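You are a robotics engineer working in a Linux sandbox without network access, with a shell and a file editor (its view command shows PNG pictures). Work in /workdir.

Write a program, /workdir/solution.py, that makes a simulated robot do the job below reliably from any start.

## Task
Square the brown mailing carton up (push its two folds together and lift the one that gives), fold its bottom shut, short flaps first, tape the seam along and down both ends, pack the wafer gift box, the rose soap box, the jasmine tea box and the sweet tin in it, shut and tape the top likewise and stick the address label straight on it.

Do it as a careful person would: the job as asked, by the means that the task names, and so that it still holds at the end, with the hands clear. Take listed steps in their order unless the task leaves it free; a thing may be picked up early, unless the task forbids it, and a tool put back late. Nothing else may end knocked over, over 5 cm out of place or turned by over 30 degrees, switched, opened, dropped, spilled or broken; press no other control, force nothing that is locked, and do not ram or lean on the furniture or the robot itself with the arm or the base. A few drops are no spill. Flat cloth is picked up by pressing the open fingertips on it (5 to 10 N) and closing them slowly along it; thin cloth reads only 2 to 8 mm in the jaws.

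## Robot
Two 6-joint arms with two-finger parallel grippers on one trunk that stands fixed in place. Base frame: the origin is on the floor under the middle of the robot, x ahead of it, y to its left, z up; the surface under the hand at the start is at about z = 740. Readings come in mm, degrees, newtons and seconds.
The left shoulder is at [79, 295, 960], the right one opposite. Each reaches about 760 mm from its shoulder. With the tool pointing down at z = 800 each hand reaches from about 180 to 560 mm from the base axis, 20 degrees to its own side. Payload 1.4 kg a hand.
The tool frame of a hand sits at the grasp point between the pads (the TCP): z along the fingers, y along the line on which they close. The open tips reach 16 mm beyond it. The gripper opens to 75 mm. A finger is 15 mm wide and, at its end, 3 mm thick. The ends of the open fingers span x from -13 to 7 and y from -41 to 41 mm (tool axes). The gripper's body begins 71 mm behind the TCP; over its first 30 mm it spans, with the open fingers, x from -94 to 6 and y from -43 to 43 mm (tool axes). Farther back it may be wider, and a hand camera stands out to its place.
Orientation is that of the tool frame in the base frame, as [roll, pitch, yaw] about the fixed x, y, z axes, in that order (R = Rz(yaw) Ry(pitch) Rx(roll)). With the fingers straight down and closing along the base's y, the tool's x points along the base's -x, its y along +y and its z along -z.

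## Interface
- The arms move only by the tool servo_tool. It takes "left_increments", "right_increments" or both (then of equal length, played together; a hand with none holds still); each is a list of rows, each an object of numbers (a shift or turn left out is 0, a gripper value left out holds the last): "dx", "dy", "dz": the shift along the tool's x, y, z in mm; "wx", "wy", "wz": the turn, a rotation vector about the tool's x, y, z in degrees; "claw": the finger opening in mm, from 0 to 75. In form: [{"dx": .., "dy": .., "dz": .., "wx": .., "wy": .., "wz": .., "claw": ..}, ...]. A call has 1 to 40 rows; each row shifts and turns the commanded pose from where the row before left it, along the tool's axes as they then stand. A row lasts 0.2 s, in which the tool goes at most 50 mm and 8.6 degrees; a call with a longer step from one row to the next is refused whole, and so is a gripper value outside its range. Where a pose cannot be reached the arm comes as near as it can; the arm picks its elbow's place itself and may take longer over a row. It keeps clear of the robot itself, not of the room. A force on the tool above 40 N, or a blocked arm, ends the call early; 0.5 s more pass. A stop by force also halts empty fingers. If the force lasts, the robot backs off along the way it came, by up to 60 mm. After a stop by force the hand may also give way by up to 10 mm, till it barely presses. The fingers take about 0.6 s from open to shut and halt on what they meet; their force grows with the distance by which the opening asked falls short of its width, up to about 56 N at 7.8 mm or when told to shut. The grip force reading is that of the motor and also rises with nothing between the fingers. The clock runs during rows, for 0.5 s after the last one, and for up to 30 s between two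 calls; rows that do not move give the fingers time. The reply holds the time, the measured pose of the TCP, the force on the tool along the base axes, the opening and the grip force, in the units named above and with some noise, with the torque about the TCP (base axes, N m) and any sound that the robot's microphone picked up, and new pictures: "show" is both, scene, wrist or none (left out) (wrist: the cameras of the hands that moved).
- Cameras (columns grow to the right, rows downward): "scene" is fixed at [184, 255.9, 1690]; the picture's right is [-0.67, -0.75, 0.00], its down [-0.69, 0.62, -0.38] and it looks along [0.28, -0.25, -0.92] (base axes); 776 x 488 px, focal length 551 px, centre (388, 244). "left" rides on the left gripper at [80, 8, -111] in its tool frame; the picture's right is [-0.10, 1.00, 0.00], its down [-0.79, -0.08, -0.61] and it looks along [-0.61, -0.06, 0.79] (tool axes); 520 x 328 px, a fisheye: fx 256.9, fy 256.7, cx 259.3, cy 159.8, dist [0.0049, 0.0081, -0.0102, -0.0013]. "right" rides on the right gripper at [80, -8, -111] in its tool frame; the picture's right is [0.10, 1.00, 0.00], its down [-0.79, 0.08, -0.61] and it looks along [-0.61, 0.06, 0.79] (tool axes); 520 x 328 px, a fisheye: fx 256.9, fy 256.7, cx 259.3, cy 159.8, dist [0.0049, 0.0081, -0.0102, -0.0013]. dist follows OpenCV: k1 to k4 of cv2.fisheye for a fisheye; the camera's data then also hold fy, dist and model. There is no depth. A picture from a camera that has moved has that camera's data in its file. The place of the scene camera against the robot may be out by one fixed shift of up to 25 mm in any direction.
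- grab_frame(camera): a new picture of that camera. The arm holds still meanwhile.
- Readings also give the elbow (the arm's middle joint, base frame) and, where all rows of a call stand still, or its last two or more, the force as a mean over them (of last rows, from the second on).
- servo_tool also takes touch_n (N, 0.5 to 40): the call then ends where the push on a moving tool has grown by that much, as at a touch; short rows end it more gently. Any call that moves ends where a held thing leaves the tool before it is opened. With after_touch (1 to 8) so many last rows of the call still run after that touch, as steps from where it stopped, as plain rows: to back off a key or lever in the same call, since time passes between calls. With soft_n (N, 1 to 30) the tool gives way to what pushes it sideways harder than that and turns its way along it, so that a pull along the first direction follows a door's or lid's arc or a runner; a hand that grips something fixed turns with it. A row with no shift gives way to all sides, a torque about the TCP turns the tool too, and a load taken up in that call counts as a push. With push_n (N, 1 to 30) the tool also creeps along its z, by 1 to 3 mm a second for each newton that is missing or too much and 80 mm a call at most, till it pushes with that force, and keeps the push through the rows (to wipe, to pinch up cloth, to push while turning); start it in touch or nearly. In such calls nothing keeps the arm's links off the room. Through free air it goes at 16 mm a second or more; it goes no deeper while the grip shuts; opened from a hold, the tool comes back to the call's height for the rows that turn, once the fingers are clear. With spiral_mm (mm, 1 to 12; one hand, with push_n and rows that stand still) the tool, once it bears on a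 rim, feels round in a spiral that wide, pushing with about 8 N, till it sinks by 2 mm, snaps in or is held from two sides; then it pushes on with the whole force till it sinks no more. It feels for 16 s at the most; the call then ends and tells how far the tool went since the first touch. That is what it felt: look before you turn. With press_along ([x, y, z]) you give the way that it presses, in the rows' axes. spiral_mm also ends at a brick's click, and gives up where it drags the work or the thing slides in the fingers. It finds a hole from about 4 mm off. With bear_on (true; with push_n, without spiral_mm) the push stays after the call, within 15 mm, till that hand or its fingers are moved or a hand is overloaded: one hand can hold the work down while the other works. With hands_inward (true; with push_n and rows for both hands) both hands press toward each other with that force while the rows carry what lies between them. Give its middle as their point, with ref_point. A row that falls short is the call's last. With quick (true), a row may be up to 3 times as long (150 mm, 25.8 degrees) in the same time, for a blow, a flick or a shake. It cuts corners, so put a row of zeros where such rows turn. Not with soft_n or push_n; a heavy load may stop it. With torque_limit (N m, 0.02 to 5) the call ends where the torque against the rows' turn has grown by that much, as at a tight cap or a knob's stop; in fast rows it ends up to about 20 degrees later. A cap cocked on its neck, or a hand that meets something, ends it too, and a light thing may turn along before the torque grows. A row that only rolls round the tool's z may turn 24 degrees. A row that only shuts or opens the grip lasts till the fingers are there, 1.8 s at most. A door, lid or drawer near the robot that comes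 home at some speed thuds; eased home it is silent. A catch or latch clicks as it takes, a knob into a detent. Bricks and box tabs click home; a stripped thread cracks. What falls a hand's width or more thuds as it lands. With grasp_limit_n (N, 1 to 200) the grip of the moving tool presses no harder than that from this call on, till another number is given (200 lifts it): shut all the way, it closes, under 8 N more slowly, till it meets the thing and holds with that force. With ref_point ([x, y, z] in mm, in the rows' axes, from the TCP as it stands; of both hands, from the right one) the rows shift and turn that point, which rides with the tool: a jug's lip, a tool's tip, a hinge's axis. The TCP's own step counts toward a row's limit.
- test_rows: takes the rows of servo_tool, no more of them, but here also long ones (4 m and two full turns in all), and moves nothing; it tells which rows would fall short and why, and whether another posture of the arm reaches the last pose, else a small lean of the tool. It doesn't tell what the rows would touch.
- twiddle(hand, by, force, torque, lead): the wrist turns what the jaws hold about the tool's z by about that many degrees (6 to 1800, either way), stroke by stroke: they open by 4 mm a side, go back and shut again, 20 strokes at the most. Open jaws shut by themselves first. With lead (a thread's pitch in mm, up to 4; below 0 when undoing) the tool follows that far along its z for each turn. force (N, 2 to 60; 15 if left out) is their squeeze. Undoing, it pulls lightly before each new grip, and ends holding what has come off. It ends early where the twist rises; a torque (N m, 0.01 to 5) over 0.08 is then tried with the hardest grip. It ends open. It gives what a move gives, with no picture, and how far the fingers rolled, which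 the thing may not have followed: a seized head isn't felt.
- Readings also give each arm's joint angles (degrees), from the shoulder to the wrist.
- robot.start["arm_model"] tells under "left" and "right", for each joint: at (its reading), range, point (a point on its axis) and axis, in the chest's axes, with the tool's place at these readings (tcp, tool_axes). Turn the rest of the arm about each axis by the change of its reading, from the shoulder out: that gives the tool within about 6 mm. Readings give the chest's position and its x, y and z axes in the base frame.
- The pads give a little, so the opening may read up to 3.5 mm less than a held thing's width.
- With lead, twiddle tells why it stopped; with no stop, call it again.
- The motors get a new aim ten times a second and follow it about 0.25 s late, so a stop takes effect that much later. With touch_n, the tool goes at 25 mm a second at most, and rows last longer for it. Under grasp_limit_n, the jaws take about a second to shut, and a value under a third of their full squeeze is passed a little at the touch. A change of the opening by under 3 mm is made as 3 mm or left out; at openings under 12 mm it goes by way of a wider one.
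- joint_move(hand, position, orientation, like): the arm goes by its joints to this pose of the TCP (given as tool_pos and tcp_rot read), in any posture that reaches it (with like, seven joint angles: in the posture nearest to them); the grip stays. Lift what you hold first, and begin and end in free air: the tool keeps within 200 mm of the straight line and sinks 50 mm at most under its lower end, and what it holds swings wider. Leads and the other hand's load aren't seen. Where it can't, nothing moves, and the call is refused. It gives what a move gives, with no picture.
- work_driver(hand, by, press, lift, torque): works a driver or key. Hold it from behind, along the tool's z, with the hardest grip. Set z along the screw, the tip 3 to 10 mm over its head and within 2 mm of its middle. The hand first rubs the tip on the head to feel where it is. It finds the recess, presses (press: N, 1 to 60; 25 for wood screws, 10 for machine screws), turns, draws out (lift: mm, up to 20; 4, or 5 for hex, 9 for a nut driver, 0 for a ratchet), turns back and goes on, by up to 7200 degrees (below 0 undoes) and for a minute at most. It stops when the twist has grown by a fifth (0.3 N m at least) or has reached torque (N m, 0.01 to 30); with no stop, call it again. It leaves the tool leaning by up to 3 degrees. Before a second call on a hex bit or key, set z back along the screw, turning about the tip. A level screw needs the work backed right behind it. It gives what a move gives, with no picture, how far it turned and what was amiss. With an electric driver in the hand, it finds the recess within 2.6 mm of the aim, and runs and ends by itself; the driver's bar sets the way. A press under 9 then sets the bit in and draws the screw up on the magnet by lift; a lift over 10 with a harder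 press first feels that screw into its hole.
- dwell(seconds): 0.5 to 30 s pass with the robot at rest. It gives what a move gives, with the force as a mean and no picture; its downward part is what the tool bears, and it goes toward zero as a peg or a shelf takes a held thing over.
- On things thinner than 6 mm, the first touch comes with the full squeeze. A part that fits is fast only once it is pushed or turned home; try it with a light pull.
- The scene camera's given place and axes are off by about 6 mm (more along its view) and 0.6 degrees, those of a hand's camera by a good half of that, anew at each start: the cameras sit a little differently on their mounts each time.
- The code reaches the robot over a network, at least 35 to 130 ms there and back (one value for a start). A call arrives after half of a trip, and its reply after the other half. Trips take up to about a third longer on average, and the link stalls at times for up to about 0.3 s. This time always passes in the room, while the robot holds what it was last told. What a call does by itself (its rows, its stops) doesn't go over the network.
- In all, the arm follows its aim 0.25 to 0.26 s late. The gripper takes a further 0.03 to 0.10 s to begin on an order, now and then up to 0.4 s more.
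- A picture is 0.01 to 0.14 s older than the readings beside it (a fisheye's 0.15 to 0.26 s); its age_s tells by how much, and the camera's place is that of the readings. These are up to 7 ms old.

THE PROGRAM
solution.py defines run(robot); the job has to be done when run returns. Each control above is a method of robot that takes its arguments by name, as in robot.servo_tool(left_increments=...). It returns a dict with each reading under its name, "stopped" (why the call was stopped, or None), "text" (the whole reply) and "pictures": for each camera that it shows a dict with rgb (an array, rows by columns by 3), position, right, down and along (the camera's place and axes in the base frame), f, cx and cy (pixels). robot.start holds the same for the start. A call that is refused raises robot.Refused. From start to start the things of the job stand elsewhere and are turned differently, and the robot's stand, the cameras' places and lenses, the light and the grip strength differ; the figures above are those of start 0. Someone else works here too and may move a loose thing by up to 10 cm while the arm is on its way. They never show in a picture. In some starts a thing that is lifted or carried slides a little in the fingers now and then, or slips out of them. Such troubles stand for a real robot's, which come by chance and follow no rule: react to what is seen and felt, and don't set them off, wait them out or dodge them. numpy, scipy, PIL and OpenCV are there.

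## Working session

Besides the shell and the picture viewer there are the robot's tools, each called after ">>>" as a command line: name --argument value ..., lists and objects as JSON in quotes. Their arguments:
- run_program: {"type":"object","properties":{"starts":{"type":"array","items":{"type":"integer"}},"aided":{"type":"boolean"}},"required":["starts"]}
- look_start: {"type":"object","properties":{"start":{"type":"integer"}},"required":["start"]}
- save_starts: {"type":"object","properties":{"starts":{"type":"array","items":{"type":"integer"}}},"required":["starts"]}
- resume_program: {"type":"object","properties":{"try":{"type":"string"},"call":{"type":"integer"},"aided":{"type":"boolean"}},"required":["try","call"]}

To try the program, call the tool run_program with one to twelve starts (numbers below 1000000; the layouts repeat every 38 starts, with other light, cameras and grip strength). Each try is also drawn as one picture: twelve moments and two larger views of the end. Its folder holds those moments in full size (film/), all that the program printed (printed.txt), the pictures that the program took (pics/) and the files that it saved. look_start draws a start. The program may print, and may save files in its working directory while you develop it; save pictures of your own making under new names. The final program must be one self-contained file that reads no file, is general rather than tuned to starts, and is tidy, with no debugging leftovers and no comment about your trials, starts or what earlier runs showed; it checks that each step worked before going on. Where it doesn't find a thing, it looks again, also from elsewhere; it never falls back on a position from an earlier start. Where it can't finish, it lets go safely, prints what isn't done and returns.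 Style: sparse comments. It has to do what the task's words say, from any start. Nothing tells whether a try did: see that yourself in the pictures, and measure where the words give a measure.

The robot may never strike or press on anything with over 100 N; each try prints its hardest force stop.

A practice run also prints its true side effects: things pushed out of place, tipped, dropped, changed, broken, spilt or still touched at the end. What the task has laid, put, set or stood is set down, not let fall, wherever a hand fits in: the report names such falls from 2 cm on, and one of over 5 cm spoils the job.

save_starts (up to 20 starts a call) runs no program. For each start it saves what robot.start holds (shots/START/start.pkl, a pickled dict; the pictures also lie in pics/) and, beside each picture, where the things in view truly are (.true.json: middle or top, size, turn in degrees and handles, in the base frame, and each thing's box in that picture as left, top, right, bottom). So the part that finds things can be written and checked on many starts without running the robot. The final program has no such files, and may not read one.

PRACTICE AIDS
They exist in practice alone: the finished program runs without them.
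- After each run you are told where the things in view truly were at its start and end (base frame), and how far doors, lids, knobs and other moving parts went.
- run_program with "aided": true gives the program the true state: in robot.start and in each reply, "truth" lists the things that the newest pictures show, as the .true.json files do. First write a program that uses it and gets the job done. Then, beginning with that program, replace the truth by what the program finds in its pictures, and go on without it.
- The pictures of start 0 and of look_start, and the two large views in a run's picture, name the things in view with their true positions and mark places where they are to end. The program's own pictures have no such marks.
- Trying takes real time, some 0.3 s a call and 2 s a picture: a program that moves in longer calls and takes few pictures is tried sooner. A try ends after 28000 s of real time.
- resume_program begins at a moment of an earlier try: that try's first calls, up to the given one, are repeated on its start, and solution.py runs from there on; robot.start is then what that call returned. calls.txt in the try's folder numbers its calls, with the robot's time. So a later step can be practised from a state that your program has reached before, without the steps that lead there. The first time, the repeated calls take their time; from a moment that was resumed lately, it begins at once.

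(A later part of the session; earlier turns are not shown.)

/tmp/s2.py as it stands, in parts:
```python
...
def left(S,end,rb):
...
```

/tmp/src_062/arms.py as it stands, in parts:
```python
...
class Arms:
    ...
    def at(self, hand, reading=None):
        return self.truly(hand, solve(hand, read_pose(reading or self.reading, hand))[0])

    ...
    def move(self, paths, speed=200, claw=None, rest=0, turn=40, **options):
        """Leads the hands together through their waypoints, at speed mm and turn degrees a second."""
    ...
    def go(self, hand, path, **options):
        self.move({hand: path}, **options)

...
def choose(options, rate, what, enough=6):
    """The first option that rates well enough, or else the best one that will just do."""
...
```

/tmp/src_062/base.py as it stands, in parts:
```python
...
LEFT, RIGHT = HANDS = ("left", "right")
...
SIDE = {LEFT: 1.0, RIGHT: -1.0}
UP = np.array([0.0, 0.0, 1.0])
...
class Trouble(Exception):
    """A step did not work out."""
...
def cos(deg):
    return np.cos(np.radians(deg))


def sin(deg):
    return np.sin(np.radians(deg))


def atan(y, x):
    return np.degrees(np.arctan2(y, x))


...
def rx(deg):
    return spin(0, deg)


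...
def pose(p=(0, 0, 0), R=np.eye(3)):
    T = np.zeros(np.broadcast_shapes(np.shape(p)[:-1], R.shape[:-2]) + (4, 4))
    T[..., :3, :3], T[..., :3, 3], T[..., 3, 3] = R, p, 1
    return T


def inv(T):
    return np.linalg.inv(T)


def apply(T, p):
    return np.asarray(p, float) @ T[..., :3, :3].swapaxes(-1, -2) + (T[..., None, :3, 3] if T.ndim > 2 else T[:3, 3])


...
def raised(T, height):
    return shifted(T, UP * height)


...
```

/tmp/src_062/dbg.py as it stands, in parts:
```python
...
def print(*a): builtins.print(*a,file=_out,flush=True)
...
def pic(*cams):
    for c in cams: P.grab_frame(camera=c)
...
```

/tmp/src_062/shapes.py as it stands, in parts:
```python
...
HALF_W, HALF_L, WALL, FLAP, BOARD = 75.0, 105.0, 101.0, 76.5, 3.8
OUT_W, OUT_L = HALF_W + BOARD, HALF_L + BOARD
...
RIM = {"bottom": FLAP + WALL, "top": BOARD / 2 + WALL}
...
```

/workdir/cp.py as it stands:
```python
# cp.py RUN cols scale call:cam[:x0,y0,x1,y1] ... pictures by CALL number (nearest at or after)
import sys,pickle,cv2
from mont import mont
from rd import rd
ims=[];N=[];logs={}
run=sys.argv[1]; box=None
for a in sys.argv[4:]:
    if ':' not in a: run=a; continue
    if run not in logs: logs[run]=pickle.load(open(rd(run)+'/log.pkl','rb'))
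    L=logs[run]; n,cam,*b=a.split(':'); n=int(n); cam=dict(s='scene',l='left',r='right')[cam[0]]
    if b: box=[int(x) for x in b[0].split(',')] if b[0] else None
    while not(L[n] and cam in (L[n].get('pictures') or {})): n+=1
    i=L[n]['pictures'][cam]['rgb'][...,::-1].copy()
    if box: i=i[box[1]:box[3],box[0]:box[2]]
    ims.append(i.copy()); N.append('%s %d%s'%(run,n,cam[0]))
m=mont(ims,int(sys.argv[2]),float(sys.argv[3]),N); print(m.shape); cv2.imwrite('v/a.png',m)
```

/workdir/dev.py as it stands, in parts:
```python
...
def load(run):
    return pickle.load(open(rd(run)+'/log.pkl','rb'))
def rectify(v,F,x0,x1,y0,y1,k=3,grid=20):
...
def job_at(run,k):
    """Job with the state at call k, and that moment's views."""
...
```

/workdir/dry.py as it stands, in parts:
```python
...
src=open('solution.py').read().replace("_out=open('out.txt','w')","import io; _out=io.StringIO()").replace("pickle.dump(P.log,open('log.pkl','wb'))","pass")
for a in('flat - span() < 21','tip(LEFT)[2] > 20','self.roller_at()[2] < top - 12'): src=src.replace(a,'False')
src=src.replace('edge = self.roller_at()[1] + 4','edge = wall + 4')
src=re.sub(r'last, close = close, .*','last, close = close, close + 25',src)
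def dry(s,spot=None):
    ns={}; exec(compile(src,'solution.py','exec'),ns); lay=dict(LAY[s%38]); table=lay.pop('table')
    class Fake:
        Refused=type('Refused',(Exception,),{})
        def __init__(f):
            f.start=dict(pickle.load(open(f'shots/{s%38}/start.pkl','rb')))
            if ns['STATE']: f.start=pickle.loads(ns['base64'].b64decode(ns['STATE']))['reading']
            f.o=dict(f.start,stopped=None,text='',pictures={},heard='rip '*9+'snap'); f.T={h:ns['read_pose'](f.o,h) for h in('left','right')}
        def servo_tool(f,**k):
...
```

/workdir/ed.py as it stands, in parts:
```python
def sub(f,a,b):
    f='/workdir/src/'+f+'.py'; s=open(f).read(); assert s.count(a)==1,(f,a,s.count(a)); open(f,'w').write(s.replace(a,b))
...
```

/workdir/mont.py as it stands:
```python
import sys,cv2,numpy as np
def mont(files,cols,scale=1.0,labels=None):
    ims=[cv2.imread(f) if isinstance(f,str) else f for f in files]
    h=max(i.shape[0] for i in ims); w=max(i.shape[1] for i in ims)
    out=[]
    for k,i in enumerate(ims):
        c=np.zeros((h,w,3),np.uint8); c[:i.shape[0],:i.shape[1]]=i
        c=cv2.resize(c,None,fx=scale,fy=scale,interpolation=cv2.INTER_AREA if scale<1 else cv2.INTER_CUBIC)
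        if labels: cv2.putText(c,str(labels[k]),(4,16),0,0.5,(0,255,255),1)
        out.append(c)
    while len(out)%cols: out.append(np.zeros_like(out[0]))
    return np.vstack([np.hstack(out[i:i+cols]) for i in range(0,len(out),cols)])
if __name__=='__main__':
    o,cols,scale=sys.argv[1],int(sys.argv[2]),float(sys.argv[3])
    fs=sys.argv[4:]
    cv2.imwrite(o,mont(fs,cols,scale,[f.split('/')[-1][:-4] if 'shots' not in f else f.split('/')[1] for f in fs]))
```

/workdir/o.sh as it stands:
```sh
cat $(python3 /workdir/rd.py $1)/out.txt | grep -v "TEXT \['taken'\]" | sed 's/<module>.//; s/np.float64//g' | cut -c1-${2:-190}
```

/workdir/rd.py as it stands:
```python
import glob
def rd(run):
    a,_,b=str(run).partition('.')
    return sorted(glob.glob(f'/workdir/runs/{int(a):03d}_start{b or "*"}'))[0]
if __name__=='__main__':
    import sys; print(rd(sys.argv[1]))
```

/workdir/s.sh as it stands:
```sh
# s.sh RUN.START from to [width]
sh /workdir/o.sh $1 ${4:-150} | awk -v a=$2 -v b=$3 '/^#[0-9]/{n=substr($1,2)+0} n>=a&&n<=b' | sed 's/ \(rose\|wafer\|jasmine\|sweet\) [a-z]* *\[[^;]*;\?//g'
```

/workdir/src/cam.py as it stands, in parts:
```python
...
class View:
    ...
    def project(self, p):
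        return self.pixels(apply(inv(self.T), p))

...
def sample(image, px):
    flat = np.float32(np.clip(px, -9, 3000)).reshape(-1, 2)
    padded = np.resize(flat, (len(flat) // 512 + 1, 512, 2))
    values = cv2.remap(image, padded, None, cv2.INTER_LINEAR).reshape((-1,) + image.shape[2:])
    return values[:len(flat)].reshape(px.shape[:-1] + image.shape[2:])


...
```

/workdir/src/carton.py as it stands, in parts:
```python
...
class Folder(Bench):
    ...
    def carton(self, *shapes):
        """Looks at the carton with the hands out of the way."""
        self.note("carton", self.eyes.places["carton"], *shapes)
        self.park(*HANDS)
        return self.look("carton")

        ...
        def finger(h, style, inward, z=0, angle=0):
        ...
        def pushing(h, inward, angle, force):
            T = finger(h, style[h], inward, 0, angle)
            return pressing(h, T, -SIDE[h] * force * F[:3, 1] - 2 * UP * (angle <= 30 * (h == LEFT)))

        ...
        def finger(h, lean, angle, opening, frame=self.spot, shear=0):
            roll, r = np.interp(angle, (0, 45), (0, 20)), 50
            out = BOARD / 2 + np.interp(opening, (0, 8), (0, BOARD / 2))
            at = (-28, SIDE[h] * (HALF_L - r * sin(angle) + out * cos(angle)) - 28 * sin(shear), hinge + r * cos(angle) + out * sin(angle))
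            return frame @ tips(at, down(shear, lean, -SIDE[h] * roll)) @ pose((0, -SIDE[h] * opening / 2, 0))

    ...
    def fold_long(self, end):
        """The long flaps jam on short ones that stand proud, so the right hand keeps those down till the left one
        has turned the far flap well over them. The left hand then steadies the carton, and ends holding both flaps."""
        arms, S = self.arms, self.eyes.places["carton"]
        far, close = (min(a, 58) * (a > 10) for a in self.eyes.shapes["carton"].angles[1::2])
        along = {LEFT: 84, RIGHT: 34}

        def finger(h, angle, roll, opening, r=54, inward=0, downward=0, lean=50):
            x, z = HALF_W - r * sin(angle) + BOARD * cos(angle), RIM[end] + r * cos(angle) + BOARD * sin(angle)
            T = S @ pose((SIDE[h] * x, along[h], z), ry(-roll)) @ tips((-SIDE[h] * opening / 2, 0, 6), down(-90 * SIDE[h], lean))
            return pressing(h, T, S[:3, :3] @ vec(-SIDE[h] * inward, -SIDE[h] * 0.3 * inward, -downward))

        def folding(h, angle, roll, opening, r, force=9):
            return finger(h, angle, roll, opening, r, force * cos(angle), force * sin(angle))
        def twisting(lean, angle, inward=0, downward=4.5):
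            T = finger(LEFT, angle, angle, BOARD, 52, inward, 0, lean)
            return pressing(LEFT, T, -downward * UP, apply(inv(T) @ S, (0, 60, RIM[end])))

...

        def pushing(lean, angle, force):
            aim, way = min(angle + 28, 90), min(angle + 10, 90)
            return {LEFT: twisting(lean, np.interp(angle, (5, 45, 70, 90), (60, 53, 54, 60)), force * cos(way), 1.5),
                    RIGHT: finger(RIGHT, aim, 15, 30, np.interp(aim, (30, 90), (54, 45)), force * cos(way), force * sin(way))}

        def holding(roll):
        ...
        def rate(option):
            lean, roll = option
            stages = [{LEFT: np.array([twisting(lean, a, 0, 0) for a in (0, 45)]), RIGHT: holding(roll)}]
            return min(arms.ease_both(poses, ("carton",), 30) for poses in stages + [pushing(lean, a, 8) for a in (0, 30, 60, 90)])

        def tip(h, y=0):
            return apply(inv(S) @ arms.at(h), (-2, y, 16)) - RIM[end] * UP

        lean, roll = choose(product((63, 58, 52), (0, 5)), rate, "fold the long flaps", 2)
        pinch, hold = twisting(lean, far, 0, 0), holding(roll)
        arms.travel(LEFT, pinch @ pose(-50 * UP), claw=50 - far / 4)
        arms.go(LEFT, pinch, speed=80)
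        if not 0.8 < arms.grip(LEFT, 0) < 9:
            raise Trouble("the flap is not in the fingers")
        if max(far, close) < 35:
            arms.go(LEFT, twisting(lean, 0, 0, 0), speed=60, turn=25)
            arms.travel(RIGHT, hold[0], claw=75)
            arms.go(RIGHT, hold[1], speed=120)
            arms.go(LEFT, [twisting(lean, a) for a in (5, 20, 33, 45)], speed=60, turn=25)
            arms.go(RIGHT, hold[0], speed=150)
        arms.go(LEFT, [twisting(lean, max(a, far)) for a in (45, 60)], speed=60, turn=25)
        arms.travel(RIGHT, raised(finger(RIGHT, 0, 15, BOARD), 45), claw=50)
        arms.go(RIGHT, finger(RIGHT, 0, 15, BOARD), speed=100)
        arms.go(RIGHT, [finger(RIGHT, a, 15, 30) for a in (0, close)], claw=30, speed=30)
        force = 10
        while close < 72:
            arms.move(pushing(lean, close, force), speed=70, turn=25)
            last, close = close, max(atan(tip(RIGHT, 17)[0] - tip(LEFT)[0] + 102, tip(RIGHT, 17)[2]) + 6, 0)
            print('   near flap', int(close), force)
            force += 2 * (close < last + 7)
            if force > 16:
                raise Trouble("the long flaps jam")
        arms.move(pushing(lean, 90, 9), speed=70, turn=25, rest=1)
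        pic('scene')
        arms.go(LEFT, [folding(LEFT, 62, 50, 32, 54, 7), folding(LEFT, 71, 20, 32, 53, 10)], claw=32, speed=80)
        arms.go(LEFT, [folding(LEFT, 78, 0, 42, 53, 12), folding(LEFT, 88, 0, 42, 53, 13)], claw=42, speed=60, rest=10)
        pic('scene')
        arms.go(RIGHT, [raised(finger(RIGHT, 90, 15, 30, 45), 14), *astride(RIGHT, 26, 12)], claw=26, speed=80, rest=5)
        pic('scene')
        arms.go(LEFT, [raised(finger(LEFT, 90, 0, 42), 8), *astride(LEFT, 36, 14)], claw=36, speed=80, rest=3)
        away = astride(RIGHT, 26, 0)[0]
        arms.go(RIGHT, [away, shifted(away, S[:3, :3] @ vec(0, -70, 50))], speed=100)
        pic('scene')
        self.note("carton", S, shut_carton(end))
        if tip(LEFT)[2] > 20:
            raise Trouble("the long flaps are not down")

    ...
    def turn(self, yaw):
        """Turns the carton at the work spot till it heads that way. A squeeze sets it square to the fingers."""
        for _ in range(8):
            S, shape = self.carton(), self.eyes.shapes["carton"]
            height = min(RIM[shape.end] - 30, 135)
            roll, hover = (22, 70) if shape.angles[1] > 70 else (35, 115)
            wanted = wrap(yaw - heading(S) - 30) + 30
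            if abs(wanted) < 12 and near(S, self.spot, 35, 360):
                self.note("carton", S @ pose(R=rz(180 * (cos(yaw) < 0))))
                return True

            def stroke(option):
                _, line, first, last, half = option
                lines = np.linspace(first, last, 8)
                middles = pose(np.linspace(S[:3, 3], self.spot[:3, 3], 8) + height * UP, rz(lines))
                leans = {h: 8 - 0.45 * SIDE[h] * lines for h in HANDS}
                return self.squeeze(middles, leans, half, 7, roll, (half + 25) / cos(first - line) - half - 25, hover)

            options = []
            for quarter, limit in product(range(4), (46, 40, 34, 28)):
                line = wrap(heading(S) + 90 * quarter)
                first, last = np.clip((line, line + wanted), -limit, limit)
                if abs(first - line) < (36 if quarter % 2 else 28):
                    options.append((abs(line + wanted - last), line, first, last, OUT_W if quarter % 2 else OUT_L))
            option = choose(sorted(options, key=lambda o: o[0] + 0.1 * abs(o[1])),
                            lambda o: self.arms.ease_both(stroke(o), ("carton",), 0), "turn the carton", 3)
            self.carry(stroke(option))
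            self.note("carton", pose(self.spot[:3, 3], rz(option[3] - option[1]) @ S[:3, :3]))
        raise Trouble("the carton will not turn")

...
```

```bash
cd /workdir && sh s.sh 63.8 111 120 110| grep -v travel; sh s.sh 63.27 99 106 110 | grep -v "near flap"; sh s.sh 63.4 100 125 110 | grep -A12 -B2 "near flap 35"; sh s.sh 63.8 90 104 110 | grep "^    T" | tail -1;  sh s.sh 63.8 120 135 110 | grep "^    T" | head -1; sh s.sh 63.27 106 125 110 | grep "^    T" | head -1; cat > /tmp/e.py <<'EOF'
from dev import *
for run,ks in (('63.8',range(115,120)),('63.27',range(99,106))):
    L=load(run); j=job_at(run,ks[0])[0]; S=j.eyes.places['carton']
    for k in ks:
        def tip(h,y): return apply(inv(S)@j.arms.at(h,L[k]),(-2,y,16))-UP*RIM['bottom']
        print(k,tip(LEFT,0),tip(RIGHT,17),tip(RIGHT,-17),'lz',np.int_(100*(inv(S)@j.arms.at(LEFT,L[k]))[:3,2]),'ly',np.int_(100*(inv(S)@j.arms.at(LEFT,L[k]))[:3,1]))
EOF
python3 - < /tmp/e.py
```

```text
#111 seal/fold_long r t 211.8 [ 379  -68 1022] e [ 6 -4 -9] F [-2.3 -2.7 -2.4] op 74.9
#112 seal/fold_long l t 213.2 [393  42 961] e [  8 -20  54] F [-3.3  4.8 15.7] op 3.1
#114 seal/fold_long r t 217.8 [333 -57 982] e [ 5  0 -4] F [-0.5  0.5  0.8] op 49.7
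#115 seal/fold_long r t 219.2 [334 -57 981] e [-6 -3 -9] F [-2.  -1.  -0.5] op 29.7
#116 seal/fold_long l t 221.0 [397  47 962] e [41 31 36] F [ 7.   9.6 10.5] op 2.8
#116 seal/fold_long r t 221.0 [350 -50 981] e [-60 -20 -27] F [-10.4  -8.4   4.2] op 30.8
   near flap 3 10
#117 seal/fold_long l t 221.8 [399  50 961] e [51 40 36] F [ 9.  12.4  9.2] op 2.8
#117 seal/fold_long r t 221.8 [355 -49 981] e [-66 -21 -26] F [-8.8 -8.3  7.3] op 31.1
   near flap 6 12
#118 seal/fold_long l t 222.5 [399  49 961] e [58 45 38] F [ 9.8 12.2  9.2] op 2.8
#118 seal/fold_long r t 222.5 [356 -49 980] e [-74 -22 -27] F [-15.3 -10.3   5.9] op 31.1
   near flap 7 14
#119 seal/fold_long l t 223.3 [399  49 961] e [67 51 39] F [10.3 13.7  8.9] op 2.8
#119 seal/fold_long r t 223.3 [358 -48 980] e [-81 -23 -29] F [-16.  -11.8   7.4] op 31.1
   near flap 8 16
=== TROUBLE in seal: the long flaps jam [fold_long] at call 119
#120 steps/let_go r t 224.7 [324 -61 977] e [-30 -13  -7] F [-2.4 -3.9  4.4] op 30.4
   chose back off 8.9 T(325,-79,1037,-70) (1, 0.0s)
#99 seal/fold_long r t 196.1 [330 -51 998] e [-9  1  8] F [-1.5  0.2 -0.3] op 29.8
#100 seal/fold_long l t 197.8 [400  44 942] e [44 27 16] F [5.8 6.3 2.1] op 2.6
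#100 seal/fold_long r t 197.8 [360 -41 994] e [-52 -11 -14] F [-8.7 -4.3 -0.4] op 30.5
#101 seal/fold_long l t 199.4 [406  48 945] e [37 20 13] F [4.  5.7 0.1] op 2.8
#101 seal/fold_long r t 199.4 [373 -38 985] e [-37   2  35] F [-9.  -6.9 13.7] op 30.2
#102 seal/fold_long l t 200.5 [409  51 946] e [33 17 11] F [4.1 6.9 0.6] op 2.8
#102 seal/fold_long r t 200.5 [376 -36 982] e [-27   9  51] F [-6.8 -8.8 16.2] op 30.1
#103 seal/fold_long l t 201.3 [408  51 946] e [37 21 12] F [7.5 5.  0.8] op 2.8
#103 seal/fold_long r t 201.3 [376 -36 982] e [-29  11  56] F [-5.8 -9.7 17. ] op 30.2
#104 seal/fold_long l t 202.1 [408  50 946] e [40 24 13] F [6.6 6.7 0.1] op 2.8
#104 seal/fold_long r t 202.1 [376 -37 981] e [-30  14  62] F [-8.2 -9.6 19.7] op 30.2
#105 seal/fold_long l t 202.8 [408  51 946] e [45 28 14] F [8.6 7.  0.1] op 2.8
#105 seal/fold_long r t 202.8 [378 -36 980] e [-30  17  66] F [-7.9 -9.2 21.7] op 30.2
=== TROUBLE in seal: the long flaps jam [fold_long] at call 105
#106 steps/let_go r t 203.8 [372 -38 984] e [-14  -1  14] F [ 1.  -2.   4.4] op 30.0
   chose back off 29.4 T(382,-57,1029,-55) (1, 0.0s)
#109 seal/fold_long l t 218.0 [387  43 957] e [32 26 30] F [ 8.   1.9 -0.7] op 2.5
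#109 seal/fold_long r t 218.0 [368 -44 984] e [-41 -15 -23] F [-8.3 -3.5  0.4] op 30.2
   near flap 35 10
#110 seal/fold_long l t 219.6 [371  20 962] e [ 4 -9 28] F [-1.4  0.5  1.2] op 2.5
#110 seal/fold_long r t 219.6 [411 -35 964] e [ 3  4 16] F [-3.8 -1.2  2.2] op 29.8
   near flap 77 10
#111 seal/fold_long l t 221.4 [372  24 957] e [-20 -31  21] F [-1.1 -4.1  0.2] op 2.5
#111 seal/fold_long r t 221.4 [410 -36 956] e [41 24 56] F [ 1.1 -0.4 11.4] op 29.2
    T bbf=59 btf=1 bw=91 fbf=16 lbf=86 ltf=1 lw=88 rbf=88 rw=88 c inside [371 
#113 seal/fold_long l t 223.8 [324  58 888] e [-3 -8  3] F [-1.5  0.7 -1.2] op 31.5
#114 seal/fold_long l t 227.4 [328  71 879] e [-2 -8  3] F [-0.  -0.1  0.5] op 41.5
    T bbf=90 btf=-3 bw=87 fbf=16 lbf=90 ltf=1 lw=92 rbf=90 rw=92 c inside [368
#116 seal/fold_long r t 231.3 [407 -54 928] e [ 5 14 37] F [ 1.5  0.6 11.7] op 25.5
    T bbf=51 btf=-2 bw=91 fbf=16 lbf=86 ltf=1 lw=88 rbf=88 rw=88 c inside [326
#118 seal/fold_long l t 235.5 [331  65 867] e [-2 -7  0] F [-1.1  0.6 -0.5] op 35.5
    T fbf=0 ftf=1 lbf=85 lw=88 rbf=88 rtf=0 rw=88 c inside [407 -50 911] -71.0 
    T bbf=31 fbf=0 ftf=0 lbf=85 rbf=88 rtf=0 rw=87 c inside [ 362 -104  911] -6
    T bbf=32 fbf=21 ftf=1 lw=88 rbf=87 rtf=0 rw=88 c inside [370 -73 911] -76.0
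115 [22.3 80.8 37.9] [-93.4  34.1  55.4] [-60.2  34.1  62.8] lz [ 37 -90 -21] ly [54  2 83]
116 [27.8 83.8 39.3] [-76.5  35.1  56.3] [-43.1  34.7  62.5] lz [ 40 -89 -20] ly [54  5 83]
117 [30.4 85.8 38.5] [-71.5  35.3  56.4] [-38.1  34.9  62.6] lz [ 41 -88 -20] ly [54  6 83]
118 [30.  85.2 38.6] [-70.8  34.9  55.3] [-37.3  34.3  61.5] lz [ 41 -88 -20] ly [54  6 83]
119 [30.9 85.4 38.2] [-68.4  34.7  55.5] [-35.   34.3  61.7] lz [ 41 -88 -20] ly [54  6 83]
99 [24.8 85.8 30.4] [-83.5  35.3  57.6] [-50.7  35.3  66.5] lz [ 38 -89 -23] ly [50 -1 86]
100 [20.5 82.9 30.7] [-52.4  35.9  53.7] [-19.7  35.9  63.1] lz [ 37 -90 -22] ly [50 -1 86]
101 [28.  85.6 33.2] [-38.5  34.8  44.5] [-5.9 34.4 54.1] lz [ 37 -88 -26] ly [55 -1 83]
102 [31.6 86.7 34.3] [-35.   36.   42.8] [-2.3 35.4 52.2] lz [ 37 -88 -27] ly [56 -1 82]
103 [30.8 86.9 34.1] [-34.7  36.   42.3] [-2.  35.4 51.7] lz [ 36 -88 -27] ly [57 -1 81]
104 [30.7 86.8 34. ] [-34.7  35.5  41.6] [-2.  34.8 50.9] lz [ 36 -88 -27] ly [57 -1 81]
105 [31.  87.3 34.4] [-32.8  35.4  39.8] [-0.2 34.5 49.2] lz [ 36 -88 -27] ly [57 -1 81]
```

```bash
cd /workdir
sed -n '/^def hand_balls/,/^def arm_balls/p' src/room.py | head -12; sh s.sh 63.8 130 152 130 | grep -v "travel\|^  *$\|box\|tin\|gun\|feeder" | head -16; echo; sh s.sh 63.27 520 570 120 | grep -A40 "near flap 89" | grep -v "travel\|^  *$\|box\|tin\|gun\|feeder\|let_go" | uniq | head -20; echo;  sh s.sh 63.10 455 487 120 | grep "^    T\|tack\|roll\|heard" | uniq | head -12
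```

```text
def hand_balls(hand, opening):
    h, c = opening / 2, 8 * SIDE[hand]
    half = vec((-2, h + 2, 11, 5), (-5, h + 2, 0, 7), (-2, h + 4, -15, 8), (-22, h + 3, -15, 8), (-5, h + 7, -35, 11),
               (-42, h + 5, -36, 11), (-8, h + 9, -56, 15), (-75, h + 6, -58, 16), (-18, 22, -80, 23), (-72, 22, -80, 23))
    middle = vec((-44, 0, -120, 32), (-44, 0, -175, 36), (20, c, -128, 9), (55, c, -128, 9), (88, c, -123, 19))
    return np.vstack([half, half * vec(1, -1, 1, 1), middle])


def arm_balls(hand, q, on_tool):
#133 turn/carry l t 253.9 [435 -16 892] e [ 0 -5  6] F [ 4.1 -1.4  0.9] op 0.0
#133 turn/carry r t 253.9 [ 285 -195  884] e [-5  1 -4] F [ 0.4 -0.7  0.7] op 0.0
#134 turn/carry l t 257.1 [456  24 883] e [ 24  23 -11] F [ 0.5  5.8 -1.5] op 0.0
#134 turn/carry r t 257.1 [ 352 -123  884] e [-25 -17 -26] F [-4.4 -5.8  1.2] op 0.0
#135 turn/carry l t 258.6 [479  44 912] e [-3 -4  1] F [ 1.9 -0.6  0.4] op 0.0
#135 turn/carry r t 258.6 [ 328 -142  904] e [-5  0 -9] F [ 0.  -0.3 -1.8] op 0.0
    T fbf=0 ftf=0 lbf=85 lw=87 rbf=88 rtf=0 rw=87 c inside [404 -49 911] -52.0 ;
    T fbf=0 ftf=0 lbf=85 lw=87 rbf=88 rtf=0 rw=87 c inside [404 -49 911] -52.0 ;
    T fbf=0 ftf=0 lbf=85 lw=87 rbf=88 rtf=0 rw=87 c inside [404 -49 911] -52.0 ;
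   carton [(1000, 0.89, 149, 0)] [407 -50] 37 [-2 31 83  0 88]
   chose turn the carton 4.3 (36.0 -52.31065417921252 -34.0 -34.0 78.8) (7, 0.1s)
#143 turn/carry l t 270.9 [467  46 890] e [ 0 -4  4] F [ 0.3 -0.2  1.9] op 0.0
#143 turn/carry r t 270.9 [ 338 -148  884] e [-4 -1 -4] F [ 0.7 -0.6  1.4] op 0.0
#144 turn/carry l t 274.1 [448  26 882] e [ 21  21 -13] F [3.7 6.9 0.7] op 0.0
#144 turn/carry r t 274.1 [ 353 -128  884] e [-27 -19 -24] F [-7.9 -8.5  1.9] op 0.0
#145 turn/carry l t 275.6 [469  49 912] e [-3 -5  1] F [-2.6  0.5 -0.9] op 0.0


    T btf=80 bw=91 ftf=73 ltf=89 lw=88 rbf=89 rtf=89 rw=88
    T bbf=90 btf=45 bw=91 ftf=79 ltf=89 lw=88 rtf=88 rw=88
    T bbf=90 btf=45 bw=91 ftf=90 ltf=90 lw=88 rbf=89 rtf=90 rw=88
#472 tack/travel r t 871.1 [ 449 -164 1111] e [-4 -1 15] F [ 2.  -0.3 -3.1] op 21.8
#473 tack/roll r t 874.9 [ 443 -165 1057] e [19 10 74] F [-0.6 -1.   5.6] op 21.8
#474 tack/roll r t 877.4 [ 422 -100 1057] e [20 10 72] F [-0.6 -1.9  2.4] op 21.8
#475 cut/roll r t 879.8 [ 462 -211 1155] e [-7 -2 14] F [-1.1  2.  -6.9] op 21.8
#476 cut/roll r t 881.0 [ 483 -268 1152] e [-6 -3 11] F [-2.1  0.8 -6.7] op 21.8
#477 tack/travel r t 882.5 [ 448 -164 1108] e [-5  0 12] F [ 2.2  0.8 -2.3] op 21.8
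#478 tack/roll r t 886.7 [ 443 -165 1056] e [30 14 88] F [-1.2 -2.   6.8] op 21.8
#479 tack/roll r t 889.1 [ 422 -102 1057] e [28 14 87] F [-0.4 -1.   6.2] op 21.8
#480 cut/roll r t 891.5 [ 463 -210 1154] e [-6 -1 13] F [-3.4  0.2 -7.6] op 21.8
```

```bash
cd /workdir && sh s.sh 63.2 95 432 110 | grep "===\|near flap\|   tape\|^runs\|shift" | head -30; sh s.sh 63.2 100 147 110 | grep "^    T" | uniq | tail -4
```

```text
   near flap 8 10
   near flap 9 10
   near flap 11 12
   near flap 13 14
   near flap 47 16
   near flap 86 16
=== TROUBLE in seal: the gun slipped out of the fingers [tack/take_gun/pick] at call 146
=== 4 seal ['bottom'] round at call 154
   near flap 83 10
=== TROUBLE in seal: the tape did not take [tack] at call 197
=== 4 seal ['bottom'] round at call 210
   near flap 83 10
runs 4
=== 4 seal ['bottom'] round at call 263
   tape left [ 0  0  0  0 52 76 81 80 80 83 82 83 85 85 86 89]
   tape right [ 3  0  5  6 54 54 55 56 54 51 50 50 49 48 47 58]
runs 4
=== 4 seal ['bottom'] round at call 293
   tape left [ 0  0  0  0 48 77 82 80 81 84 81 83 85 86 88 91]
   tape right [ 6  3  7 12 56 56 58 56 54 54 52 51 51 50 50 59]
runs 4
=== 4 seal ['bottom'] round at call 325
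   tape left [ 0  0  1  0 50 77 78 79 79 79 80 80 83 85 83 89]
   tape right [13  7 10 12 55 56 57 56 55 52 51 50 51 50 50 62]
runs 4
=== 4 seal ['bottom'] round at call 354
   tape left [ 0  1  1  1 53 80 81 81 80 82 82 83 84 85 85 87]
   tape right [15  9 12 17 53 55 56 53 53 50 49 47 49 48 48 63]
runs 4
=== 4 seal ['bottom'] round at call 383
    T bbf=57 bw=90 fbf=90 ftf=2 lbf=90 ltf=1 lw=89 rbf=90 rw=89 c inside [407 
    T bbf=90 bw=90 fbf=90 ftf=5 lbf=90 ltf=1 lw=89 rbf=90 rw=89 c inside [403 
    T bbf=90 btf=0 bw=90 fbf=90 lbf=90 ltf=1 lw=89 rbf=90 rw=89 c inside [404 
    T bbf=90 btf=0 bw=90 fbf=90 lbf=90 ltf=1 lw=89 rbf=90 c inside [404 -51 91
```

```bash
cd /workdir && F='travel\|^  *$\|box\|tin \|gun\|feeder\|let_go'; sh o.sh 63.10 120 | awk '/fold the long/{n++} n==2' | grep -v "$F" | sed -n '10,30p'; echo; sh o.sh 63.27 120 | awk '/fold the long/{n++} n==3' | grep -v "$F" | sed -n '16,36p' | uniq; sh s.sh 63.2 264 272 100 | grep -v "^    T"; ls runs/063_start2/pics | grep "^26"
```

```text
#450 seal/fold_long r t 829.0 [334 -53 918] e [-7  0  3] F [-0.6  0.1  0. ] op 29.9
#451 seal/fold_long l t 830.8 [379  47 897] e [23 29 44] F [8.8 3.8 0.5] op 2.6
#451 seal/fold_long r t 830.8 [363 -43 914] e [-53 -15 -25] F [-11.4  -3.2  -1.4] op 30.7
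   near flap 32 10
#452 seal/fold_long l t 832.4 [381  48 900] e [13 20 42] F [3.4 2.1 0.2] op 2.6
#452 seal/fold_long r t 832.4 [394 -31 899] e [-19   7  15] F [-1.3 -0.6  5.1] op 30.2
   near flap 63 10
#453 seal/fold_long l t 834.1 [382  50 901] e [-5  5 36] F [-1.3 -0.3  0. ] op 2.6
#453 seal/fold_long r t 834.1 [408 -27 887] e [25 29 54] F [0.3 1.8 9.6] op 29.9
   near flap 77 10
#454 seal/fold_long l t 835.4 [380  49 896] e [-15  -5  34] F [-0.4 -0.4  3.9] op 2.6
#454 seal/fold_long r t 835.4 [407 -30 881] e [40 32 53] F [2.8 3.6 6.4] op 29.4
    T btf=69 bw=91 fbf=90 ftf=59 ltf=88 lw=88 rbf=89 rtf=89 rw=88
#456 seal/fold_long l t 837.9 [364  38 878] e [ 38 -31  64] F [ 2.4 -1.1  6.6] op 32.0
#457 seal/fold_long l t 841.5 [368  41 877] e [ 39 -41  72] F [-4.5  3.8 17.4] op 43.2
    T btf=80 bw=91 ftf=73 ltf=89 lw=88 rbf=89 rtf=89 rw=88
#459 seal/fold_long r t 845.4 [401 -46 868] e [ 3 25 50] F [ 0.3  0.6 14.8] op 25.7
    T bbf=90 btf=45 bw=91 ftf=79 ltf=89 lw=88 rtf=88 rw=88 wafer gi [ 376 -118  764] -66.0 0;
#461 seal/fold_long l t 849.8 [369  25 875] e [ 38 -50  77] F [-3.6  2.2 17.8] op 36.4
#462 seal/fold_long r t 852.2 [ 428 -111  931] e [-6  0  4] F [-3.4  0.1  0.1] op 25.5
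    T bbf=90 btf=45 bw=91 ftf=90 ltf=90 lw=88 rbf=89 rtf=90 rw=88 wafer gi [ 376 -118  764] -66.0 0;

#181 seal/fold_long r t 354.5 [404 -48 936] e [ 3 23 45] F [ 2.3  0.7 13.5] op 25.9
    T bbf=90 btf=1 bw=90 fbf=90 lbf=90 ltf=1 lw=89 rbf=90 rw=89 wafer gi [608 229 757] 62.0 0; c inside [401 -61 911] -7
#183 seal/fold_long l t 358.8 [380  27 926] e [ 44 -41  59] F [ 0.2  0.1 13.2] op 36.1
#184 seal/fold_long r t 361.2 [ 437 -113 1004] e [5 1 2] F [-6.3  0.6 -2.5] op 25.9
    T bbf=90 btf=1 bw=90 fbf=90 lbf=90 ltf=1 lw=89 rbf=90 rw=89 wafer gi [608 229 757] 62.0 0; c inside [401 -61 911] -7
    T bbf=90 btf=1 bw=90 fbf=90 lbf=90 ltf=1 lw=89 rbf=90 wafer gi [608 229 757] 62.0 0; c inside [402 -61 911] -72.0 ; 
#190 pick/settle r t 372.0 [ 405 -513  776] e [ -8 -17   6] F [-0.3  0.4  1.7] op 56.4
#191 pick/settle r t 373.0 [ 405 -512  771] e [ -8 -17   5] F [ 0.8  0.2 -0.2] op 56.4
#192 pick/grip r t 374.0 [ 404 -512  769] e [ -9 -16   4] F [-0.4  0.2 -0. ] op 21.8
#195 tack/roll r t 384.9 [ 439 -169 1143] e [12  8 86] F [ 0.5 -1.1  4.9] op 21.8
  TEXT ['heard: rip']
#196 tack/roll r t 387.3 [ 416 -102 1143] e [10  8 84] F [-0.7 -3.1  1.9] op 21.8
  TEXT ['heard: rip']
#197 cut/roll r t 389.6 [ 459 -217 1238] e [-8 -5 23] F [-3.5  1.3 -7.7] op 21.8
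  TEXT ['heard: snap']
#198 seal/tack l t 391.6 [365  64 983] e [-2 -3 -8] F [-1.5  0.2 -1.9] op 36.1
   chose brace the carton 27.1 0 (1, 0.0s)
#201 seal/tape l t 398.1 [374  42 919] e [ 4 -6 14] F [-1.3  0.6  3.8] op 60.1
#201 seal/tape r t 398.1 [ 461 -224 1065] e [-8 -3 24] F [ 1.   0.1 -3.7] op 21.8
#202 tape/both l t 400.1 [376  37 919] e [ 0  4 21] F [-2.4  6.2  7. ] op 60.0
#264 park/travel r t 515.9 [ 285 -415  982] e [-5  5 -3] F [-2.4  1.3 -2.3] op 74.8
   carton [(643, 0.82, 145, 0), (643, 0.82, 145, 1), (535, 0.68, 131, 8)] [419 -66] 26 [ 0 87 89 81 
   tape left [ 0  0  0  0 52 76 81 80 80 83 82 83 85 85 86 89]
   tape right [ 3  0  5  6 54 54 55 56 54 51 50 50 49 48 47 58]
   gun [(304, 0.85, 70, 0)] [ 367 -407] 35 []
   wafer gift box [(130, 0.97, 66, 0)] [481 242] -14 []
   rose soap box [(141, 0.81, 159, 0)] [ 278 -309] -89 []
   jasmine tea box [(53, 0.95, 24, 0)] [600  92] 44 []
  
   feeder [(285, 0.9, 99, 0)] [306 267] 2 []
   carton [(655, 0.83, 145, 0)] [419 -66] 26 [ 0 87 89 81 89]
   gun [(300, 0.84, 70, 0)] [ 367 -407] 35 []
#268 pick/travel r t 524.8 [ 331 -447  838] e [-7  8 -2] F [-0.3  0.3  0.4] op 74.8
   gun [(119, 0.63, 32, 0), (115, 0.61, 32, 0), (95, 0.52, 29, 0)] [ 368 -410] 37 []
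#271 take_gun/pick r t 526.6 [ 334 -450  810] e [-7  8 -2] F [-0.5  1.6  1.3] op 55.8
#272 pick/settle r t 528.0 [ 334 -450  770] e [-7  9  0] F [ 0.2 -0.2  1.6] op 55.8
260_scene.json
260_scene.png
261_right.json
261_right.png
```

```bash
cd /workdir && cat >> dev.py <<'EOF'
def tipsof(run,ks,end):
    L=load(run); j=job_at(run,ks[0])[0]; S=j.eyes.places['carton']
    for k in ks:
        def tip(h,s): return np.int_(np.round(apply(inv(S)@j.arms.at(h,L[k]),(-2,s*(L[k][h+'_opening']/2+2),16))-UP*RIM[end]))
        if 't' in L[k]: print(k,'L',tip(LEFT,1),tip(LEFT,-1),'R',tip(RIGHT,1),tip(RIGHT,-1),'F',*[np.int_(S[:3,:3].T@L[k][h+'_contact_force']) for h in HANDS])
        else: print(k,*['%s=%d'%(''.join(w[0] for w in t['name'].split()[3:]),t['now']) for t in L[k]['truth'] if 'now' in t and end in t['name']])
EOF
grep -n "held thing left" runs/063_start27/out.txt | cut -c1-60,150-200; cat > /tmp/e.py <<'EOF'
from dev import *
tipsof('63.10',[441,445,447,*range(450,462)],'top')
import re
k=int(re.search(r'held thing left.*at call (\d+)',open('runs/063_start27/out.txt').read())[1])
tipsof('63.27',range(k-11,k+1),'top')
EOF
python3 - < /tmp/e.py; python3 cp.py 63.10 3 2 455:scene:300,130,540,320 458:scene:300,130,540,320 460:scene:300,130,540,320
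```

```text
281:  TEXT ['stopped in row 3 (right hand): the held thing l
282:=== TROUBLE in seal: stopped in row 3 (right hand): the 146
441 L [79 86 59] [72 86 59] R [-225 -266  141] [-250 -335  114] F [0 1 0] [-1  1  0]
445 L [37 85 41] [32 85 36] R [-43  41  -6] [-43 -38  -6] F [ 1 -1  4] [0 0 0]
447 L [26 85 28] [23 85 23] R [-32  39  97] [-33 -40  97] F [ 0 -1  4] [0 1 0]
450 L [26 85 28] [23 85 23] R [-85  34  59] [-53  34  68] F [ 0 -1  3] [0 0 0]
451 L [22 82 30] [19 82 24] R [-55  35  54] [-22  35  63] F [9 0 0] [-11   0  -1]
452 L [24 84 33] [20 84 28] R [-21  35  37] [11 35 49] F [3 0 0] [-1  0  5]
453 L [25 85 34] [22 85 29] R [-6 34 24] [25 34 37] F [-1  0  0] [0 1 9]
454 L [23 84 29] [20 84 24] R [-7 32 18] [24 32 31] F [0 0 3] [3 2 6]
455 ftf=59 ltf=88 btf=69 rtf=89
456 L [13 88 15] [-21  89   3] R [-20  30  10] [12 30 21] F [ 1 -1  6] [3 0 5]
457 L [20 90 11] [-27  91  10] R [-22  30   8] [10 30 18] F [-2  5 17] [3 2 5]
458 ftf=73 ltf=89 btf=80 rtf=89
459 L [18 89  8] [-29  90   8] R [-21  19  13] [ 8 19 13] F [-1  1 14] [ 0  0 14]
460 ftf=79 ltf=89 btf=45 rtf=88
461 L [12 75  8] [-28  75   9] R [-21  19  13] [ 8 19 13] F [-2  2 18] [ 2  2 14]
135 L [ 24  83 106] [ 21  83 101] R [-32  39 172] [-32 -40 172] F [0 1 5] [0 0 0]
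136 L [ 24  83 106] [ 20  83 101] R [-104   35  172] [-52  35 186] F [-1  0  3] [0 1 0]
137 L [ 24  83 106] [ 20  83 101] R [-104   35  130] [-52  35 144] F [-1  0  4] [0 0 1]
138 L [ 24  83 106] [ 20  83 101] R [-64  34 131] [-31  34 140] F [0 0 4] [-1  0  0]
139 L [  5  70 109] [  1  71 104] R [-17  31 120] [ 15  31 133] F [2 1 2] [-7  0  1]
140 L [ 13  72 112] [  9  73 106] R [-13  27  89] [ 19  27 102] F [ 0  0 -1] [ 0 -1  8]
141 L [  9  73 108] [  6  74 102] R [-15  28  87] [16 28 99] F [-1  1  3] [2 0 9]
142 ltf=1 btf=1
143 L [11 96 78] [-23  97  68] R [-23  29  85] [10 29 96] F [1 2 5] [ 0 -1 10]
144 L [ -9 136  19] [-55 134  26] R [-20  29  87] [11 29 97] F [0 0 0] [1 0 9]
145 ltf=1 btf=-1
146 L [-10 136  19] [-55 134  26] R [ -9  31 103] [ 17  31 113] F [-1  0  0] [0 0 0]
(380, 1440, 3)
```

View /workdir/v/a.png

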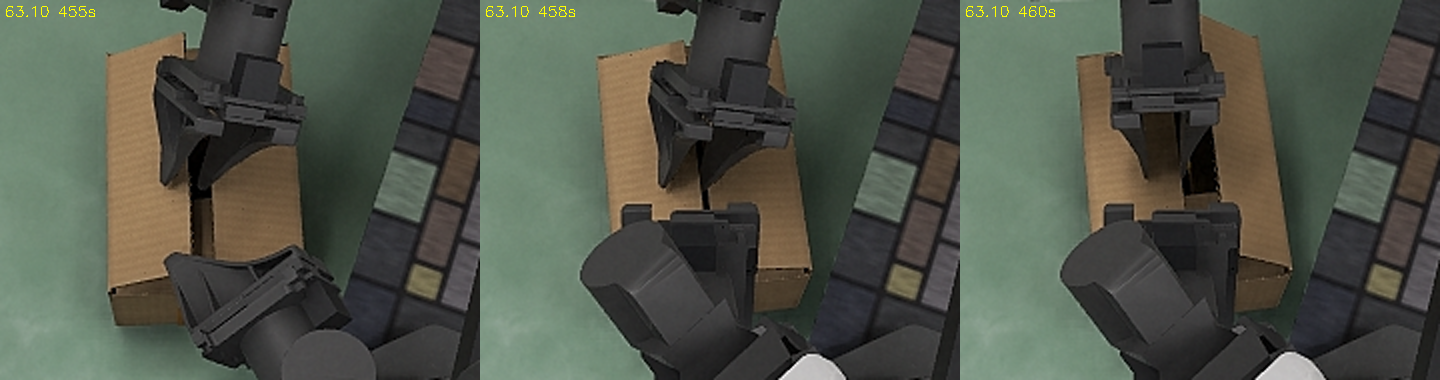

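```bash
cd /workdir && cat > /tmp/e.py <<'EOF'
from ed import *
sub('carton','''        def pushing(lean, angle, force):
            aim, way = min(angle + 28, 90), min(angle + 10, 90)
            return {LEFT: twisting(lean, np.interp(angle, (5, 45, 70, 90), (60, 53, 54, 60)), force * cos(way), 1.5),
                    RIGHT: finger(RIGHT, aim, 15, 30, np.interp(aim, (30, 90), (54, 45)), force * cos(way), force * sin(way))}
''','''        def pushing(lean, far, aim, force, lag=0):
            r, way = np.interp(aim, (30, 50, 90), (54, 50, 42)), aim - 0.6 * lag
            return {LEFT: twisting(lean, far, force * cos(way), 1.5),
                    RIGHT: finger(RIGHT, aim, 15, 30, r, force * cos(way), force * sin(way))}

        def push_flat(angle):
            """A flap that stalls is caught on a short flap or on the left finger; the far flap goes down or up to free it."""
            force, lag, stalls = 8.5 - angle / 12, 0, 0
            while angle < 68:
                aim, last = min(angle + 25, 90), angle
                arms.move(pushing(lean, 60 if stalls % 2 and angle < 42 else 46, aim, force, lag), speed=70, turn=25)
                angle = max(atan(tip(RIGHT, 17)[0] - shift() + HALF_W, tip(RIGHT, 17)[2]) + 6, 0)
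                print('   near flap', int(angle), round(force), stalls, int(shift()))
                force, lag = min(force + 0.1 * (aim - angle), 13), np.clip(aim - angle, 0, 25)
                stalls += angle < last + 8
                if stalls > 4:
                    raise Trouble("the long flaps jam")
            for far in (50, 60):
                arms.move(pushing(lean, far, 90, 10), speed=70, turn=25)
''')
sub('carton','[pushing(lean, a, 8) for a in (0, 30, 60, 90)]','[pushing(lean, 55, a, 8) for a in (25, 60, 90)]')
sub('carton','''        lean, roll = choose(product((63, 58, 52)''','''        def shift():
            return tip(LEFT)[0] + 57 * arms.at(LEFT)[2, 1] - HALF_W

        lean, roll = choose(product((66, 62, 57, 52)''')
s=open('src/carton.py').read()
a=s.index('        force = 10\n'); b=s.index("        pic('scene')\n",a)
s=s[:a]+'        push_flat(close)\n        offset = shift() - tip(RIGHT)[0]\n'+s[b:]
open('src/carton.py','w').write(s)
sub('carton','''        arms.go(LEFT, [twisting(lean, max(a, far)) for a in (45, 60)], speed=60, turn=25)
''','''        else:
            arms.go(LEFT, twisting(lean, 45, 0, 1), speed=60, turn=25)
''')
sub('carton','along = {LEFT: 84, RIGHT: 34}','along = {LEFT: 85, RIGHT: 35}')
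sub('carton','''        arms.go(RIGHT, [raised(finger(RIGHT, 90, 15, 30, 45), 14),''','''        S = S @ pose((np.clip(tip(RIGHT)[0] + offset, -20, 10), 0, 0))
        print('   shifted', tip(RIGHT)[0] + offset)
        arms.go(RIGHT, [raised(finger(RIGHT, 90, 15, 30, 45), 14),''')
sub('carton','if tip(LEFT)[2] > 20:','if abs(tip(LEFT)[2] - 7) > 13:')
sub('carton','''                if abs(first - line) < (36 if quarter % 2 else 28):
                    options.append((abs(line + wanted - last), line,''','''                miss = abs(line + wanted - last)
                if abs(first - line) < (36 if quarter % 2 else 28) and miss < max(abs(wanted) - 10, 8):
                    options.append((miss, line,''')
s=open('dry.py').read().replace("'tip(LEFT)[2] > 20'","'abs(tip(LEFT)[2] - 7) > 13'").replace("r'last, close = close, .*','last, close = close, close + 25'","r'angle = max\\(atan\\(tip.*','angle = aim'").replace("def dry(","src=src.replace('tip(RIGHT)[0] + offset','-5')\ndef dry(",1)
open('dry.py','w').write(s)
EOF
python3 - < /tmp/e.py; cat > /tmp/tp.py <<'EOF'
from dev import *
import re
ims=[]
for run,m in (('63.2',0),('63.2',3),('63.9',0),('63.10',2),('63.13',0),('63.11',2)):
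    L=load(run); txt=open(rd(run)+'/out.txt').read()
    ks=[int(re.findall(r'\n#(\d+)',txt[:x.start()])[-1]) for x in re.finditer('   tape left',txt)]
    k=ks[m]; j,V=job_at(run,k+3); S=j.eyes.places['carton']; end=j.eyes.shapes['carton'].end
    col=[]
    for h in (RIGHT,LEFT):
        F=S@pose((0,SIDE[h]*OUT_L,RIM[end]),rx(90))
        im=rectify(V[h],F,-90,90,-75,15,1,0); col.append(im)
        def c(xs): return sample(V[h].rgb,V[h].project(apply(F,list(product(xs,range(-44,-10,3),[0]))))).mean(0)*255
        print(run,h[0],c(range(-56,-33,3)),c(range(-14,15,2)),c(range(35,57,3)))
    ims.append(np.vstack(col))
cv2.imwrite('v/a.png',np.uint8(np.clip(np.hstack(ims)*1.5,0,255)))
EOF
python3 - < /tmp/tp.py
```

```text
63.2 r [101.9  77.5  49.2] [126.2  89.7  60.3] [54.3 50.  47.8]
63.2 l [77.8 61.8 40.3] [81.5 64.7 42. ] [84.5 67.3 44.1]
63.2 r [101.9  77.8  49.7] [122.9  84.9  53. ] [80.6 65.5 49. ]
63.2 l [84.1 67.1 44.4] [87.7 69.8 45.6] [90.9 72.7 48. ]
63.9 r [104.3  80.2  52.6] [116.6  76.7  41.8] [76.4 61.3 44.7]
63.9 l [104.   79.5  54. ] [106.7  81.7  55.5] [108.5  82.8  56.3]
63.10 r [75.9 62.3 38.9] [89.1 63.1 31.3] [76.6 62.7 39.5]
63.10 l [92.2 72.6 49.5] [98.7 76.3 49.4] [102.   81.8  55.7]
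63.13 r [128.  102.4  66. ] [147.3 103.3  60.4] [130.  104.8  70.3]
63.13 l [119.3  92.3  63.5] [121.2  93.9  64.6] [124.   96.   66.2]
63.11 r [73.8 60.4 36.7] [82.6 59.8 29.1] [76.  61.9 37.8]
63.11 l [96.8 77.2 52.6] [100.2  78.9  51.3] [101.2  81.7  55.5]
```

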